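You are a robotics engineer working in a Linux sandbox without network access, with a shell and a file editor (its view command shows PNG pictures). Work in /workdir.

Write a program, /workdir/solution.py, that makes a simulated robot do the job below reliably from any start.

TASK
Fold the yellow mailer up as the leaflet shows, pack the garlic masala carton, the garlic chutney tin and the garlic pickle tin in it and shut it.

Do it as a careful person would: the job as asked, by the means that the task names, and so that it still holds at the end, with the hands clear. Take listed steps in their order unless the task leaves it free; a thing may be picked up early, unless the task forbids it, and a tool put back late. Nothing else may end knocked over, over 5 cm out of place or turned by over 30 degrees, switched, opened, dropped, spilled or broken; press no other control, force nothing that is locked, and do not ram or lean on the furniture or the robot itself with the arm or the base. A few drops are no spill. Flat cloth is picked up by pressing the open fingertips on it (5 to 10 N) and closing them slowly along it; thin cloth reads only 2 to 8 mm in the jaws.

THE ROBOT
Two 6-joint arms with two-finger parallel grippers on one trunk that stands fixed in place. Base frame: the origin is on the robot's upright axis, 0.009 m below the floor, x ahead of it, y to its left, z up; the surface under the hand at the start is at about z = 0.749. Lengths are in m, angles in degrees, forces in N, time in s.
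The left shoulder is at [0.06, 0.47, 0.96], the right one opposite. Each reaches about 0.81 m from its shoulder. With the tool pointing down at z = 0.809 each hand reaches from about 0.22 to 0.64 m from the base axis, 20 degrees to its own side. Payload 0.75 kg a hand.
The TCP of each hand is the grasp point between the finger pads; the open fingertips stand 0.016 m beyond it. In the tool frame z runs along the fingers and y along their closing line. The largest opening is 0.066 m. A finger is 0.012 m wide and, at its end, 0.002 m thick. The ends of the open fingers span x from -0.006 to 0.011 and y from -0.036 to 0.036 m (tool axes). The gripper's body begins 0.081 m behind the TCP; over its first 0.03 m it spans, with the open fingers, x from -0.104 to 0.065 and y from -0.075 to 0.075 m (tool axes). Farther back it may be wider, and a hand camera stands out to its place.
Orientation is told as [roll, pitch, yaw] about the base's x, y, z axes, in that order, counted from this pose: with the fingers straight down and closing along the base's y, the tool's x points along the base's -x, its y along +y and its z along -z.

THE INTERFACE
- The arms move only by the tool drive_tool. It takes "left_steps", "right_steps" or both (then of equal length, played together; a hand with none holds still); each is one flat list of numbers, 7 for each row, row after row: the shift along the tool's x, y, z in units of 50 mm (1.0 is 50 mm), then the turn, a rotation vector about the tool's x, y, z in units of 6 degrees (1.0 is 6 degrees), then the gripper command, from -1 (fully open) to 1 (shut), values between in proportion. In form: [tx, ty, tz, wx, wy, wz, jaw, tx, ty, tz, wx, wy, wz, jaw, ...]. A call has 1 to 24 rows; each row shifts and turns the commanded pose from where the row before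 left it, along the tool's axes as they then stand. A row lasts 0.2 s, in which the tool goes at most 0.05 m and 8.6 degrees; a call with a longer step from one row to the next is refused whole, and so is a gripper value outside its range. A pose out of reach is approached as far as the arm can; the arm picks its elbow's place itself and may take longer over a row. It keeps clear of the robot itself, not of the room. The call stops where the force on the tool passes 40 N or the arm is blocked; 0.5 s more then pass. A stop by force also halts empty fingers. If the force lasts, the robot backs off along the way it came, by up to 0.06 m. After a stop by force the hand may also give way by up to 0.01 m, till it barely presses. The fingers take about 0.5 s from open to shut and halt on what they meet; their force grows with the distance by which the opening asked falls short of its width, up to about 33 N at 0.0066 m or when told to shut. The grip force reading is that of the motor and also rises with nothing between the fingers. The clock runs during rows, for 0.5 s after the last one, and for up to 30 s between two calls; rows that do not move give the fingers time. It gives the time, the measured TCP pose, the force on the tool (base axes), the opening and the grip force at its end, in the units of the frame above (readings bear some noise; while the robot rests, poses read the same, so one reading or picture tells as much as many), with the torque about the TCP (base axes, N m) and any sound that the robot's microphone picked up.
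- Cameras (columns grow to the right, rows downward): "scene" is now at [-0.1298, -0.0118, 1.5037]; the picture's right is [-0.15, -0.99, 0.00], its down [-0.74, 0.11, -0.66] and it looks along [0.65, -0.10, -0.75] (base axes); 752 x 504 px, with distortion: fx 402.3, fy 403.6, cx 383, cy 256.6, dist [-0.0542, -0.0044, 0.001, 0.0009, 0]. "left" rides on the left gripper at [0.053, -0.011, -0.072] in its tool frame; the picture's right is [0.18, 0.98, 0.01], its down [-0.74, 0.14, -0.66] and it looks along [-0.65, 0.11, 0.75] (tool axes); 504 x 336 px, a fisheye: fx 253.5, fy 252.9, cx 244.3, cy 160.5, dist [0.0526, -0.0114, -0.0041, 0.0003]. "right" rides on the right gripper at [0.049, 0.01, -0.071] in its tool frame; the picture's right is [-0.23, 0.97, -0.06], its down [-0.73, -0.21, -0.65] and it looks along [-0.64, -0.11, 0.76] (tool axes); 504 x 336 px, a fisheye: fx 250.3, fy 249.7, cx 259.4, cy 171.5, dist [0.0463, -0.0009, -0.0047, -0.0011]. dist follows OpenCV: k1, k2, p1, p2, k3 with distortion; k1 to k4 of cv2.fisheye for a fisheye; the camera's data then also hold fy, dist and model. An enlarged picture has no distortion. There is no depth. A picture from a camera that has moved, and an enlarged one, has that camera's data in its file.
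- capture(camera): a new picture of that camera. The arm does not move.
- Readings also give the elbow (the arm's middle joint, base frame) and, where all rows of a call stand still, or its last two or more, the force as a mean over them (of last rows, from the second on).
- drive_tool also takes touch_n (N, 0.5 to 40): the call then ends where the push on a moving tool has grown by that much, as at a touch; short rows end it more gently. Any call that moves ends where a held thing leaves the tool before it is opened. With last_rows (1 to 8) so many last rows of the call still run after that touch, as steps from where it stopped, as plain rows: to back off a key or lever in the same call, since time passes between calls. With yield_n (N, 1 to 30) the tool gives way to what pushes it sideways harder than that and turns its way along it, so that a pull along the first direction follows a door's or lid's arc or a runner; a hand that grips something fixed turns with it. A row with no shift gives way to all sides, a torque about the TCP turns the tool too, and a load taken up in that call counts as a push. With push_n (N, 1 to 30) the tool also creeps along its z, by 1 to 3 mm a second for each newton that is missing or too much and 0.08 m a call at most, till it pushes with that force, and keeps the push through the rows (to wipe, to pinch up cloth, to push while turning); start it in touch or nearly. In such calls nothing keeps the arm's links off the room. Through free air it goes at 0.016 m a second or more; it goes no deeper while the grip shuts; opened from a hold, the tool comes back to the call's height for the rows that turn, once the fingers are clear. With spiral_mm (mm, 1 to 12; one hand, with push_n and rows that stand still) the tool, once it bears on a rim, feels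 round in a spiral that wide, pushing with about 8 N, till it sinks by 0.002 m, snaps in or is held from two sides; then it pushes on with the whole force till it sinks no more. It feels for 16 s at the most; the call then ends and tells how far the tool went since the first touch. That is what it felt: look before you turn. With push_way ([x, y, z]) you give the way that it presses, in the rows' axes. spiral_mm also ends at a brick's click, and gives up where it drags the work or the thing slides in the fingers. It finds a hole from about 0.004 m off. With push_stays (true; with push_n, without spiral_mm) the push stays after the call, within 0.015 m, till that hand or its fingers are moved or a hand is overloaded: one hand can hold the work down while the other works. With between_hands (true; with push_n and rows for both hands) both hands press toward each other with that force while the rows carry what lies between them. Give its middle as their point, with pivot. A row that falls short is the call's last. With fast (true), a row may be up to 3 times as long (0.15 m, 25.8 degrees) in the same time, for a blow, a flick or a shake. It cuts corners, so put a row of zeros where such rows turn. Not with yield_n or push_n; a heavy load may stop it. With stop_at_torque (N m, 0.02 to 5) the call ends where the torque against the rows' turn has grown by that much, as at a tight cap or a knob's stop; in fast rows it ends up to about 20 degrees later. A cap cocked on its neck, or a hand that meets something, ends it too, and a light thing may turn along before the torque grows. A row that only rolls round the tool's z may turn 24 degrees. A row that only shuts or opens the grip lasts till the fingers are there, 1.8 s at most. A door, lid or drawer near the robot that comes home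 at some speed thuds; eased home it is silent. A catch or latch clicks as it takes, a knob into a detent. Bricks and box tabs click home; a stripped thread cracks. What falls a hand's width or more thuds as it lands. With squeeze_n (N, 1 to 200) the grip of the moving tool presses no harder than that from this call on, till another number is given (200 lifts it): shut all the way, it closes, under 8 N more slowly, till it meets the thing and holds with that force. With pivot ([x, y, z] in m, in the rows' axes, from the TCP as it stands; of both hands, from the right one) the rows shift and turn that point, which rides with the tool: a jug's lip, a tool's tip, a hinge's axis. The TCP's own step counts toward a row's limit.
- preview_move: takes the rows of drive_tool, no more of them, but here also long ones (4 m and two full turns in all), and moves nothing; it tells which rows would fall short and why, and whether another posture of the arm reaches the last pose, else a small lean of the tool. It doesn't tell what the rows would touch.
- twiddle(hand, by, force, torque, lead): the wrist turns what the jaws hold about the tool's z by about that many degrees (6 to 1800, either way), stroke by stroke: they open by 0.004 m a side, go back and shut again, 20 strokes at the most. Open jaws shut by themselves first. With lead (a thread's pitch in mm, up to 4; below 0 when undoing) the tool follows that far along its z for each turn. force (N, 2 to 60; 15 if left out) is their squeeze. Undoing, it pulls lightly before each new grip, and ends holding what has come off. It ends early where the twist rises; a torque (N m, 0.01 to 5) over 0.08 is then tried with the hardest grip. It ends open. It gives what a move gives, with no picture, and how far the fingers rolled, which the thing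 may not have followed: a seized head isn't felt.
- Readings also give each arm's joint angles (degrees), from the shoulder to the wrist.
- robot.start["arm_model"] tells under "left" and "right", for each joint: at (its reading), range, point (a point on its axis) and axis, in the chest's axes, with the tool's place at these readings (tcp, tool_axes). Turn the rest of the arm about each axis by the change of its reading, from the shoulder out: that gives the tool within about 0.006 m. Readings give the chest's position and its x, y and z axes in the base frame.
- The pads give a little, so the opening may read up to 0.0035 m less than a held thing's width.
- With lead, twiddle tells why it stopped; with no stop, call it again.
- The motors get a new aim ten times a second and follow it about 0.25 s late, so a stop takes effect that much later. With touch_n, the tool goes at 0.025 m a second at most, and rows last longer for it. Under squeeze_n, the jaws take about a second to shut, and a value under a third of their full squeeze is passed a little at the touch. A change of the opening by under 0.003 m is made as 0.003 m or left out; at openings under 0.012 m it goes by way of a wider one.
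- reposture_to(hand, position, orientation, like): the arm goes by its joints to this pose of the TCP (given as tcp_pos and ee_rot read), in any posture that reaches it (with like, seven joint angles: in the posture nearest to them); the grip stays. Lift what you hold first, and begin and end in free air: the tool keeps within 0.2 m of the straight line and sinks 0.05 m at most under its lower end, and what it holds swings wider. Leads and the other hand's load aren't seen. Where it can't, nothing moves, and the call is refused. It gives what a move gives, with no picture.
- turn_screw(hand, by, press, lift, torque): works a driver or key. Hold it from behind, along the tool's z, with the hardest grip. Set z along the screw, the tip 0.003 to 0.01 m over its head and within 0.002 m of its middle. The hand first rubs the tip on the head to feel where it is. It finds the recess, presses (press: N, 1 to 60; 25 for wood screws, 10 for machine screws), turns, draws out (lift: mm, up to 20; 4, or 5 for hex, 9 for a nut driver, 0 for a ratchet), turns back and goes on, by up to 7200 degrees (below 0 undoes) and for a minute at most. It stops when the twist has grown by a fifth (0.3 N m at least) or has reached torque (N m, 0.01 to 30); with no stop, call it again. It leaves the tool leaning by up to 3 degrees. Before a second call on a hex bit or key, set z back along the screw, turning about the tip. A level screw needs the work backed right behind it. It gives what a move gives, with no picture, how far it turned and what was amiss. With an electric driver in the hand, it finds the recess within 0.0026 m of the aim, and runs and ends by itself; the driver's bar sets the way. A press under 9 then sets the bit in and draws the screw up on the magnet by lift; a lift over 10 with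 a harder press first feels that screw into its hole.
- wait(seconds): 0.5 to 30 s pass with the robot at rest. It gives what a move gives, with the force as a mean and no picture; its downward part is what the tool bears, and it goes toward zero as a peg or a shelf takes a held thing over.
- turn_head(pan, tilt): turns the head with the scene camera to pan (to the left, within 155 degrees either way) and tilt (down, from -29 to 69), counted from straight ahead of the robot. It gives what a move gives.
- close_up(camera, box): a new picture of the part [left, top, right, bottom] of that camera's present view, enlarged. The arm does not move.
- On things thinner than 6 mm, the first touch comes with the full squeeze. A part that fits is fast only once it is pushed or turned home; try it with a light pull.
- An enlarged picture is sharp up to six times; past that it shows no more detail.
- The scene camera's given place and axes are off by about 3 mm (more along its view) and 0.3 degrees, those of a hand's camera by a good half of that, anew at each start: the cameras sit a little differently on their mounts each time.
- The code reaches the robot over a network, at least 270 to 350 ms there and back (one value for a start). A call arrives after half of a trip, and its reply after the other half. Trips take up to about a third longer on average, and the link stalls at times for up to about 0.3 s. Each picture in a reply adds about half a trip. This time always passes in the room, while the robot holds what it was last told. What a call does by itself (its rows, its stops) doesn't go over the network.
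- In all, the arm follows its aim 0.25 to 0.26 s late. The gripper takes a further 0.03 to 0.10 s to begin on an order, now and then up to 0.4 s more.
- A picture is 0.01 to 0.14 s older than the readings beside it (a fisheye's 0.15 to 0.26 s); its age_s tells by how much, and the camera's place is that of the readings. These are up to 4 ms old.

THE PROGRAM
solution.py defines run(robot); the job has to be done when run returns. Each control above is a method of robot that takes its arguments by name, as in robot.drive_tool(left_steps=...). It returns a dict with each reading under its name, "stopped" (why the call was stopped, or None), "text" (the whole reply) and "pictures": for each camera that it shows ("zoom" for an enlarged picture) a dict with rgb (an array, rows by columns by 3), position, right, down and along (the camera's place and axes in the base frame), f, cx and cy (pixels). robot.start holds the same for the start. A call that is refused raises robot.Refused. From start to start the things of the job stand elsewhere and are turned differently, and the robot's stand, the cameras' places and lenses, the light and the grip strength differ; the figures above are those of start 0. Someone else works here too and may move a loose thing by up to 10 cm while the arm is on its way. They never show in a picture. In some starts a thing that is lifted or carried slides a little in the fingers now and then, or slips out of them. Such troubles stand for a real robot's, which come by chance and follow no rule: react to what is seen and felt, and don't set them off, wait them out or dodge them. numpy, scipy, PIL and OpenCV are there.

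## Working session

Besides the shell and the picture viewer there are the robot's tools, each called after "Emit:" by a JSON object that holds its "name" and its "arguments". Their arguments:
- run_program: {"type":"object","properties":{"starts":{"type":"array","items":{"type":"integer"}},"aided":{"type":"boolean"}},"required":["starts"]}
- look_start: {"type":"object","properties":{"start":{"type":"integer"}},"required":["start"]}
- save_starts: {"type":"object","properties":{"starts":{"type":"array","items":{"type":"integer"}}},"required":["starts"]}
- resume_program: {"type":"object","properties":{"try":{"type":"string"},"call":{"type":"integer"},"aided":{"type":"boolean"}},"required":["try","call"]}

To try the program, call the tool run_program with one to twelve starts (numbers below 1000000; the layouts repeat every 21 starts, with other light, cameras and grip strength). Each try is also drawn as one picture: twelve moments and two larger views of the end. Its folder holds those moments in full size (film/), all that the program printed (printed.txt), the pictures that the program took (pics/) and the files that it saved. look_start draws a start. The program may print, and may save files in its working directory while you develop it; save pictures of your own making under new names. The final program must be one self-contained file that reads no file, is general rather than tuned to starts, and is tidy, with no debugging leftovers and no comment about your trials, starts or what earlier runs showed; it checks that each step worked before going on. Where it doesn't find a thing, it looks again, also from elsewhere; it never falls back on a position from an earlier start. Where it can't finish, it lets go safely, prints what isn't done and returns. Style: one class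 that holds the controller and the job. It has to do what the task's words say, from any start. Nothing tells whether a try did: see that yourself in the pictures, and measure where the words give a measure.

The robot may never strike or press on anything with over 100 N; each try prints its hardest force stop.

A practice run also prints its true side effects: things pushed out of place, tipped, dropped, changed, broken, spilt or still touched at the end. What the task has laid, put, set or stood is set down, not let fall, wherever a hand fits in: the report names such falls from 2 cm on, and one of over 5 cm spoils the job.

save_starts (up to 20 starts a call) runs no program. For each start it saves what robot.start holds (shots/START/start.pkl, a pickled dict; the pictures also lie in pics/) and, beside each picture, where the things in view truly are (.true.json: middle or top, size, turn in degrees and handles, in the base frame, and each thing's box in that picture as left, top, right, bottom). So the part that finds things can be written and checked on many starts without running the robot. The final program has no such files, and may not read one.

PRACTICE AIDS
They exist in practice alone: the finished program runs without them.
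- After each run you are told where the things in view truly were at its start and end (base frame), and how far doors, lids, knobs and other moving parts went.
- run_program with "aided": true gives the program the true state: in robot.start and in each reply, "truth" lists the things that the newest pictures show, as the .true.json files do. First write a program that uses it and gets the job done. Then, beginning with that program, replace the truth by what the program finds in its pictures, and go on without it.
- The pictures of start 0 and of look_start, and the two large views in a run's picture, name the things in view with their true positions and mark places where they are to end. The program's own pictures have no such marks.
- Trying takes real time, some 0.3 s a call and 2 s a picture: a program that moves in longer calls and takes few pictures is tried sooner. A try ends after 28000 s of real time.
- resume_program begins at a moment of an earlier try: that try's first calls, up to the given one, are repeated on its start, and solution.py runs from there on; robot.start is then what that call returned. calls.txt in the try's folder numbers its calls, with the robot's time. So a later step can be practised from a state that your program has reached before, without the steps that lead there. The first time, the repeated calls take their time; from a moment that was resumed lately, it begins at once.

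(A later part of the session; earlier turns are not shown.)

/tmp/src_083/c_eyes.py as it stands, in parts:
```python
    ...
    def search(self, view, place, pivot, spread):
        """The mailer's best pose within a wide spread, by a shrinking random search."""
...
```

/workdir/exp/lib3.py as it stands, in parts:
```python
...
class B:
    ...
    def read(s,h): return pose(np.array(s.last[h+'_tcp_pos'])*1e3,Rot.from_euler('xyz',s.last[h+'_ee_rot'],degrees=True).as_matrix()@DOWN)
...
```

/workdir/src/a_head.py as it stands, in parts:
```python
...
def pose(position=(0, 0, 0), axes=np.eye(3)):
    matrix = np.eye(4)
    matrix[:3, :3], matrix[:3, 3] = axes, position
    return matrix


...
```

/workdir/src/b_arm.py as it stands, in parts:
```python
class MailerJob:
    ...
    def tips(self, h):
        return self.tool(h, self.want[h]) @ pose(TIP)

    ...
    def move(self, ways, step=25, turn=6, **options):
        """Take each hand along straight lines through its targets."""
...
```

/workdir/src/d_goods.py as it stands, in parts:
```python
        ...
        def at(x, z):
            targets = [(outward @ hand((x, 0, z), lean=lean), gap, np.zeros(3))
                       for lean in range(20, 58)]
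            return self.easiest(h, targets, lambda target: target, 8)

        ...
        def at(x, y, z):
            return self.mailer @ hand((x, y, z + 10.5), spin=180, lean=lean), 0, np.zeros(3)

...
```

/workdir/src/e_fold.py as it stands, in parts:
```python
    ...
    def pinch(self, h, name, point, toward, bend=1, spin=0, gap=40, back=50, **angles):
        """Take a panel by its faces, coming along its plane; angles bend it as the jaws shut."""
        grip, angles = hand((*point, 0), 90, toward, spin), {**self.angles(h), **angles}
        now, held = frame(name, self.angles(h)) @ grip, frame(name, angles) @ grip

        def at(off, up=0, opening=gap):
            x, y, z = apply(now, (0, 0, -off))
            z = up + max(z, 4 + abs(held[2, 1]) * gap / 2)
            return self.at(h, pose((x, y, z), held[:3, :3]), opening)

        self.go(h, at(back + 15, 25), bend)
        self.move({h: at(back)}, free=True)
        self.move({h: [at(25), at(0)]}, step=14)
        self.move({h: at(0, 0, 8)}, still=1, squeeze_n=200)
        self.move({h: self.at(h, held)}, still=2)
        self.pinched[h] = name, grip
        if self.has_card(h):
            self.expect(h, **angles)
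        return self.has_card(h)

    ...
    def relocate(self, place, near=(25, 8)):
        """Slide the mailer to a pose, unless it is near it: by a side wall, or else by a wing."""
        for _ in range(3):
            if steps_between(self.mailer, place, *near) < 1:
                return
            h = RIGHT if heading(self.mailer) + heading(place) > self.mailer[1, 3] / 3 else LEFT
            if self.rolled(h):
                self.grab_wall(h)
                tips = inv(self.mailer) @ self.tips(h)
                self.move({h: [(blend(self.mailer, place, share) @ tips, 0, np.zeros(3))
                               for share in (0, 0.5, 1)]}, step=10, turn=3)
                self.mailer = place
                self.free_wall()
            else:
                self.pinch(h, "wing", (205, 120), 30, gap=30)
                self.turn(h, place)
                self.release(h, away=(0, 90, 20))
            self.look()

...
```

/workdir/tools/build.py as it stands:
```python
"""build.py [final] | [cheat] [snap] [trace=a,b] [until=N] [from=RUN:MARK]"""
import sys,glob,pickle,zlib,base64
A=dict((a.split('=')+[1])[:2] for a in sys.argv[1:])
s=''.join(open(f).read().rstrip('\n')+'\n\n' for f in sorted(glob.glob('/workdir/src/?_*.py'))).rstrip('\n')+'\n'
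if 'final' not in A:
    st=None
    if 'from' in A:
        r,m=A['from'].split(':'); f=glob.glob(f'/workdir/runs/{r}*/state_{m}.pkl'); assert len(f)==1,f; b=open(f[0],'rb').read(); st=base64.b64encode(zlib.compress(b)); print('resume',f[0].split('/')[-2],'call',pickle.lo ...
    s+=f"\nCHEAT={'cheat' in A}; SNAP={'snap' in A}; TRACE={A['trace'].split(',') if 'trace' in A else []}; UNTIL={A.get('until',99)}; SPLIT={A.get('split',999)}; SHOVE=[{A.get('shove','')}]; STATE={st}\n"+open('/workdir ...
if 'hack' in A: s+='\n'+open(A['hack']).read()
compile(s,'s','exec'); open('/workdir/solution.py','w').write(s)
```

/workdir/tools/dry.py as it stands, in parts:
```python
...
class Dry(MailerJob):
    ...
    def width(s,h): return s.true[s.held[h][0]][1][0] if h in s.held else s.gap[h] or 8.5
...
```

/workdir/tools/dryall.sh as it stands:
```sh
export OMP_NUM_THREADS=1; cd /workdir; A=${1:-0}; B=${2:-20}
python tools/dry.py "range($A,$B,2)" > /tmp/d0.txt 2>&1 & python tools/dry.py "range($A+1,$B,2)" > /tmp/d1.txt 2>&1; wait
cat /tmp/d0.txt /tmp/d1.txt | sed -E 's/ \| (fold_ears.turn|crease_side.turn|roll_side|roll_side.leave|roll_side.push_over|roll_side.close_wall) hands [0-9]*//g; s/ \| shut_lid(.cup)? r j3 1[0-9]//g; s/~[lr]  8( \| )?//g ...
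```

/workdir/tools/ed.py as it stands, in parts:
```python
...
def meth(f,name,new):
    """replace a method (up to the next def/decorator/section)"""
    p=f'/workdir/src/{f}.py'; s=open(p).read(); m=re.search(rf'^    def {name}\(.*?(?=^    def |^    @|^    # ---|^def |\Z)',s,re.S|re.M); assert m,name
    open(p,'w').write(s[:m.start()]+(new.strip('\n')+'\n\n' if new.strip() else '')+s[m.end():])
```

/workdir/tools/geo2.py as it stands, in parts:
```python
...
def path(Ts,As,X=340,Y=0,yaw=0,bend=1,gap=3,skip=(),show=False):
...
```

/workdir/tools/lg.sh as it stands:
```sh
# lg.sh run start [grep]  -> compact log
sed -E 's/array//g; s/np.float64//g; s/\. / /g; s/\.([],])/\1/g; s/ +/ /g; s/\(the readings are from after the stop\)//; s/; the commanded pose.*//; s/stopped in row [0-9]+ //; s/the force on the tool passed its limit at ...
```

Emit:
{"name": "run_program", "arguments": {"starts": [74,82], "aided": true}}

```text
start 74: the program ran to its end; ended at 111 s after 70 calls; force stops 0; side effects: none; picture: runs/084_start74/film.png
truly, at the start (base frame, m): yellow mailer middle [0.335, 0.018, 0.733], turned -54.0 degrees; garlic masala carton middle [0.313, 0.273, 0.742], turned -149.0 degrees; yellow mailer inside top [0.338, 0.021, 0.735], turned -54.0 degrees; garlic chutney tin middle [0.483, -0.38, 0.742], turned -126.0 degrees; garlic pickle tin middle [0.673, -0.208, 0.743], turned -45.0 degrees; yellow mailer back wall middle [0.41, 0.074, 0.733], turned to -0.0 degrees (shut 90.0, open 0.0); yellow mailer left back ear middle [0.336, 0.171, 0.733], turned to 0.0 degrees (shut 90.0, open 0.0); yellow mailer left outer wall middle [0.258, 0.123, 0.733], turned to 0.0 degrees (shut 90.0, open 0.0); yellow mailer left wall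 top middle [0.237, 0.151, 0.733], turned to 0.0 degrees (shut 90.0, open 0.0); yellow mailer lid middle [0.484, 0.128, 0.733], turned to -0.0 degrees (shut 90.0, open 0.0); yellow mailer front wall middle [0.26, -0.037, 0.733], turned to 0.0 degrees (shut 90.0, open 0.0); yellow mailer left lid wing middle [0.419, 0.217, 0.733], turned to 0.0 degrees (shut 90.0, open 0.0); yellow mailer left inner wall middle [0.217, 0.179, 0.733], turned to 0.0 degrees (shut 90.0, open 0.0); yellow mailer left front ear middle [0.189, 0.062, 0.733], turned to -0.0 degrees (shut 90.0, open 0.0); yellow mailer right back ear middle [0.482, -0.026, 0.733], turned to 0.0 degrees (shut 90.0, open 0.0); yellow mailer right outer wall middle [0.412, -0.086, 0.733], turned to 0.0 degrees (shut 90.0, open 0.0)
truly, at the end (base frame, m): yellow mailer middle [0.335, 0.018, 0.733], turned -54.0 degrees; garlic masala carton middle [0.313, 0.273, 0.742], turned -149.0 degrees; yellow mailer inside top [0.338, 0.021, 0.735], turned -54.0 degrees; garlic chutney tin middle [0.483, -0.38, 0.742], turned -126.0 degrees; garlic pickle tin middle [0.677, -0.218, 0.743], turned -116.0 degrees; yellow mailer left lid wing middle [0.419, 0.217, 0.733], turned to 0.0 degrees (shut 90.0, open 0.0); yellow mailer left back ear middle [0.336, 0.171, 0.733], turned to 0.0 degrees (shut 90.0, open 0.0); yellow mailer left inner wall middle [0.217, 0.179, 0.733], turned to 0.0 degrees (shut 90.0, open 0.0); yellow mailer left wall top middle [0.237, 0.151, 0.733], turned to 0.0 degrees (shut 90.0, open 0.0); yellow mailer right inner wall middle [0.453, -0.142, 0.733], turned to 0.0 degrees (shut 90.0, open 0.0); yellow mailer left outer wall middle [0.258, 0.123, 0.733], turned to 0.0 degrees (shut 90.0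, open 0.0); yellow mailer tuck flap middle [0.554, 0.18, 0.733], turned to -0.0 degrees (shut 90.0, open 0.0); yellow mailer right front ear middle [0.334, -0.135, 0.733], turned to -0.0 degrees (shut 90.0, open 0.0); yellow mailer lid middle [0.484, 0.128, 0.733], turned to -0.0 degrees (shut 90.0, open 0.0); yellow mailer right wall top middle [0.433, -0.114, 0.733], turned to 0.0 degrees (shut 90.0, open 0.0); yellow mailer back wall middle [0.41, 0.074, 0.733], turned to -0.0 degrees (shut 90.0, open 0.0)
truly, parts that move: yellow mailer back wall turns from 90 (shut) to 0 (open) degrees: -0 at the start, -0 to -0 on the way, -0 at the end; yellow mailer left back ear turns from 90 (shut) to 0 (open) degrees: 0 at the start, 0 to 0 on the way, 0 at the end; yellow mailer left outer wall turns from 90 (shut) to 0 (open) degrees: 0 at the start, 0 to 0 on the way, 0 at the end; yellow mailer left wall top turns from 90 (shut) to 0 (open) degrees: 0 at the start, 0 to 0 on the way, 0 at the end; yellow mailer lid turns from 90 (shut) to 0 (open) degrees: -0 at the start, -0 to -0 on the way, -0 at the end; yellow mailer front wall turns from 90 (shut) to 0 (open) degrees: 0 at the start, 0 to 0 on the way, 0 at the end; yellow mailer left lid wing turns from 90 (shut) to 0 (open) degrees: 0 at the start, 0 to 0 on the way, 0 at the end; yellow mailer left inner wall turns from 90 (shut) to 0 (open) degrees: 0 at the start, 0 to 0 on the way, 0 at the end
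ted(robot,0)).run()
         ~~~~~~~~~~~~~~~~~~~~~~~~~~~^^
  File "solution.py", line 1524, in run
    step(*arguments)
    ~~~~^^^^^^^^^^^^
  File "solution.py", line 1640, in do
    def do(n,f,*a): s.log('STEP',n); getattr(s,f)(*a); s.done+=1; s.shove(); s.mark()
                                     ~~~~~~~~~~~~^^^^
  File "solution.py", line 1651, in make_room
    s.rake(RIGHT,n); globals()['UNTIL']=1; raise SystemError
                                           ^^^^^^^^^^^^^^^^^
SystemError

start 82: the program ran to its end; ended at 399 s after 204 calls; force stops 0; side effects: none; picture: runs/084_start82/film.png
truly, at the start (base frame, m): yellow mailer middle [0.337, -0.009, 0.742], turned -94.0 degrees; garlic masala carton middle [0.586, 0.274, 0.751], turned -152.0 degrees; yellow mailer inside top [0.341, -0.009, 0.743], turned -94.0 degrees; garlic chutney tin middle [0.577, -0.268, 0.75], turned 57.0 degrees; garlic pickle tin middle [0.426, -0.25, 0.753], turned 45.0 degrees; yellow mailer right inner wall middle [0.322, -0.207, 0.742], turned to 0.0 degrees (shut 90.0, open 0.0); yellow mailer left front ear middle [0.255, 0.12, 0.742], turned to -0.0 degrees (shut 90.0, open 0.0); yellow mailer right wall top middle [0.325, -0.173, 0.742], turned to 0.0 degrees (shut 90.0, open 0.0); yellow mailer right outer wall middle [0.327, -0.138, 0.742], turned to 0.0 degrees (shut 90.0, open 0.0); yellow mailer left outer wall middle [0.347, 0.121, 0.742], turned to 0.0 degrees (shut 90.0, open 0.0); yellow mailer front wall middle [0.245, -0.002, 0.742], turned to 0.0 degrees (shut 90.0, open 0.0); yellow mailer right back ear middle [0.419, -0.138, 0.742], turned to 0.0 degrees (shut 90.0, open 0.0); yellow mailer left wall top middle [0.35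, 0.156, 0.742], turned to 0.0 degrees (shut 90.0, open 0.0); yellow mailer left inner wall middle [0.352, 0.19, 0.742], turned to 0.0 degrees (shut 90.0, open 0.0); yellow mailer right front ear middle [0.237, -0.124, 0.742], turned to -0.0 degrees (shut 90.0, open 0.0); yellow mailer left back ear middle [0.438, 0.106, 0.742], turned to 0.0 degrees (shut 90.0, open 0.0)
truly, at the end (base frame, m): yellow mailer middle [0.34, -0.01, 0.742], turned -90.0 degrees; garlic masala carton middle [0.611, 0.284, 0.751], turned -152.0 degrees; yellow mailer inside top [0.344, -0.01, 0.743], turned -90.0 degrees; garlic chutney tin middle [0.579, -0.355, 0.75], turned 57.0 degrees; garlic pickle tin middle [0.445, -0.34, 0.753], turned 47.0 degrees; yellow mailer left lid wing middle [0.419, 0.101, 0.864], turned to 0.0 degrees (shut 90.0, open 0.0); yellow mailer left inner wall middle [0.339, 0.189, 0.744], turned to 0.2 degrees (shut 90.0, open 0.0); yellow mailer right lid wing middle [0.42, -0.12, 0.864], turned to 0.0 degrees (shut 90.0, open 0.0); yellow mailer left front ear middle [0.277, 0.112, 0.772], turned to 4.1 degrees (shut 90.0, open 0.0); yellow mailer tuck flap middle [0.432, -0.01, 0.95], turned to -0.0 degrees (shut 90.0, open 0.0); yellow mailer left wall top middle [0.339, 0.155, 0.743], turned to 1.2 degrees (shut 90.0, open 0.0); yellow mailer right inner wall middle [0.34, -0.209, 0.742], turned to 0.8 degrees (shut 90.0, open 0.0); yellow mailer left back ear middle [0.409, 0.112, 0.771], turned to -6.7 degrees (shut 90.0, open 0.0); yellow mailer left outer wall middle [0.339, 0.12, 0.742], turned to 0.5 degrees (shut 90.0, open 0.0); yellow mailer right wall top middle [0.34, -0.175, 0.742], turned to 0.1 degrees (shut 90.0, open 0.0); yellow mailer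 lid middle [0.42, -0.01, 0.863], turned to 1.0 degrees (shut 90.0, open 0.0)
truly, parts that move: yellow mailer right inner wall turns from 90 (shut) to 0 (open) degrees: 0 at the start, 0 to 1.6 on the way, 0.8 at the end; yellow mailer left front ear turns from 90 (shut) to 0 (open) degrees: -0 at the start, -22 to 68 on the way, 4.1 at the end; yellow mailer right wall top turns from 90 (shut) to 0 (open) degrees: 0 at the start, 0 to 2.7 on the way, 0.1 at the end; yellow mailer right outer wall turns from 90 (shut) to 0 (open) degrees: 0 at the start, -0.1 to 2.6 on the way, 0 at the end; yellow mailer left outer wall turns from 90 (shut) to 0 (open) degrees: 0 at the start, 0 to 2.6 on the way, 0.5 at the end; yellow mailer front wall turns from 90 (shut) to 0 (open) degrees: 0 at the start, 0 to 142.9 on the way, 85.3 at the end; yellow mailer right back ear turns from 90 (shut) to 0 (open) degrees: 0 at the start, -23.5 to 57.4 on the way, 3.5 at the end; yellow mailer left wall top turns from 90 (shut) to 0 (open) degrees: 0 at the start, 0 to 1.3 on the way, 1.2 at the end
```

```bash
cd /workdir && python - <<'EOF'
import sys,re; sys.path.insert(0,'/workdir/tools'); from ed import *
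old=open('/tmp/src_083/d_goods.py').read(); m=re.search(r'^    def rake\(.*?(?=^    def )',old,re.S|re.M); meth('d_goods','rake',m.group(0))
EOF
W=150 bash tools/lg.sh 084 82 'pinch|lift_edge' | tail -14
```

```text
126 215s > raise_wall:16.pinch:10.go:11 r w40.0 off[-2.6 -3.5 -3.7] F12 TRUE[337 -8 742 -4 0] Rbe26.7
128 217s > raise_wall:16.pinch:11 r w40.0 off[-0.5 -1 -2.5] F14 TRUE[337 -8 742 -4 0] Rbe26.7
130 220s > raise_wall:16.pinch:12 r w40.0 off[-1.3 -0.4 -1.7] F16 TRUE[337 -8 742 -4 0] Rbe26.7
132 222s > raise_wall:16.pinch:13 r w7.9 off[-1.8 0 -2.8] F17 TRUE[337 -8 742 -4 0] Rbe34.3
134 224s > raise_wall:16.pinch:14 r w1.8 off[0.3 -0.6 1.7] F18 TRUE[338 -8 742 -4 0] Rbe44.3
134 224s pinch right back_ear True 1.8
166 307s look raise_wall:12.lift_edge:35 True met0.96 M[399.1 71.2 741.7 -23 ] err[-1.9 7.2 -0.3 -0 ] b84 Lbe-6 Rbe4 Lfe13(11)
174 325s look raise_wall:12.lift_edge:35 True met0.97 M[398.9 71.2 741.7 -23 ] err[-1.1 7.2 -0.3 0 ] b84 Lbe-6 Rbe4 Lfe29(32)
177 334s > raise_wall:16.pinch:10.go:11 l w40.0 off[0.1 0.4 -0.1] F3 TRUE[400 64 742 -23 0] b84.4 Rbe3.5 Lfe32.2
179 336s > raise_wall:16.pinch:11 l w40.0 off[0.4 -0.2 0.3] F8 TRUE[400 64 742 -23 0] Rbe3.5 Lfe32.2
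181 338s > raise_wall:16.pinch:12 l w40.0 off[-0.5 -2.2 0.7] F8 TRUE[400 64 742 -23 0] Rbe3.5 Lfe32.2
183 340s > raise_wall:16.pinch:13 l w7.7 off[-0.3 -2 0.3] F8 TRUE[400 64 742 -23 0] Rbe3.5 Lfe39.5
185 342s > raise_wall:16.pinch:14 l w2.2 off[0.4 -0.4 -0.1] F9 TRUE[401 64 742 -23 0] Rbe3.5 Lfe52.5
185 342s pinch left front_ear True 2.2
```

```bash
cd /workdir && export OMP_NUM_THREADS=1 && python - <<'EOF'
import sys,re; sys.path.insert(0,'/workdir/tools'); from ed import *
sub('e_fold','max(z, 4 + abs(held[2, 1]) * gap / 2)','max(z, 5.5 + abs(held[2, 1]) * gap / 2)')
sub('e_fold','self.move({h: [at(25), at(0)]}, step=14)','self.move({h: [at(25), at(8), at(0)]}, step=10)')
sub('e_fold','tips = inv(self.mailer) @ self.tips(h)\n','tips = pose((0, 0, 3)) @ inv(self.mailer) @ self.tips(h)\n')
sub('e_fold','for share in (0, 0.5, 1)]}, step=10, turn=3)','for share in (0, 0.5, 1)]}, step=6, turn=2)')
EOF
python tools/build.py final; grep -n "pack\|345" tools/dry.py | cut -c1-200 | head -5; bash tools/dryall.sh 2>&1 | cut -c1-200 | awk 'length>45'; sed -n '/def stow/,/def pack/p' src/d_goods.py
```

```text
79:                    if 'take' not in tag and 'pack' not in tag and 'aside' not in tag:
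90:    print(i,np.r_[d.L['mailer'][:2,3],heading(d.L['mailer']),heading(d.L['table'])],d.work_place(LEFT,345,0,0)[:2,3],' | '.join(k+' '+','.join(v) for k,v in G.items()),flush=True)
8 [343 29 26 37.] [345 0.] RAKE masala carton 0
14 [276 27 30 3.] [345 0.] make_room.set_aside r roll 5 | make_room.set_aside.put_down r roll 5
1 [333 -27 2 5.] [345 0.] raise_wall.pinch.go r roll 6
3 [337 29 -4 -3.] [345 0.] raise_wall.pinch.go l roll 4 | raise_wall.pinch l roll 5
5 [ 323 -105 -18 -31.] [345 0.] raise_wall.pinch r rail masa 4
15 [327 36 -12 1.] [345 0.] raise_wall.pinch.go r roll 6 | raise_wall.turn r rail masa 5
19 [338 -11 -4 -1.] [345 0.] raise_wall.pinch.go r roll 6
    def stow(self, h, name):
        """Set the held good down in the tray, where the wings and the flap will miss it."""
        def at(x, y, z):
            return self.mailer @ hand((x, y, z + 10.5), spin=180, lean=lean), 0, np.zeros(3)

        _, _, (ahead, side), lean = GOODS[name]
        half, taken = self.width(h) / 2 + 1, self.by(h)
        self.move({h: self.by(h, (0, 0, 80))})
        lifted = self.want[h]
        self.swing({h: [self.solve(h, at(-25, 280 * SIDE[h], 85)[0])]})
        if not self.look():
            self.swing({h: [lifted]})
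            self.move({h: taken}, step=10)
            self.put_down(h)
            return self.move({h: self.by(h, (0, 0, 60))})
        y = side * (58 - half)
        stay = {1: 60 - half, 0: 6, -1: 62 - half - self.back_row}[ahead]
        land = stay - 9 * abs(ahead)
        if ahead > 0:
            self.back_row = self.width(h)
        if self.has_good(h):
            self.move({h: [at(-20, y, 85), at(np.clip(land, -20, 12), y, 70), at(land, y, 33)]},
                      step=20, free=True)
        if self.has_good(h):
            self.move({h: [at(land, y, -1), at(stay, y, -1)]}, step=5)
            self.put_down(h)
        self.move({h: self.by(h, (-12, 0, 65))})
        self.leave(h)
        return self.look()

    def pack(self, name):
```

```bash
cd /workdir && export OMP_NUM_THREADS=1 && python - <<'EOF'
import sys,re; sys.path.insert(0,'/workdir/tools'); from ed import *
sub('d_goods','''        stay = {1: 60 - half, 0: 6, -1: 62 - half - self.back_row}[ahead]
        land = stay - 9 * abs(ahead)
        if ahead > 0:
            self.back_row = self.width(h)
''','''        land, stay = {1: (52 - half, 60 - half), 0: (6, 6),
                      -1: (-1.5 - self.filled / 2, 62 - half - self.filled)}[ahead]
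        if ahead > 0:
            self.filled = self.width(h)
''')
sub('d_goods','''        """Set the held good down in the tray, where the wings and the flap will miss it."""
''','''        """Set the held good down in the tray, where the wings and the flap will miss it.

        The first tin is slid up to the back wall, and the second one up to the first.
        """
''')
sub('b_arm','self.back_row','self.filled')
EOF
python tools/build.py final; python tools/dry.py "[3]" | cut -c1-200; python tools/build.py snap trace=.cup; cp -r src /tmp/src_085
```

```text
3 [337.  29.  -4.  -3.] [345.   0.] ~l  8 | ~r  8 | raise_wall.pinch.go l roll 4 | raise_wall.pinch l roll 5
```

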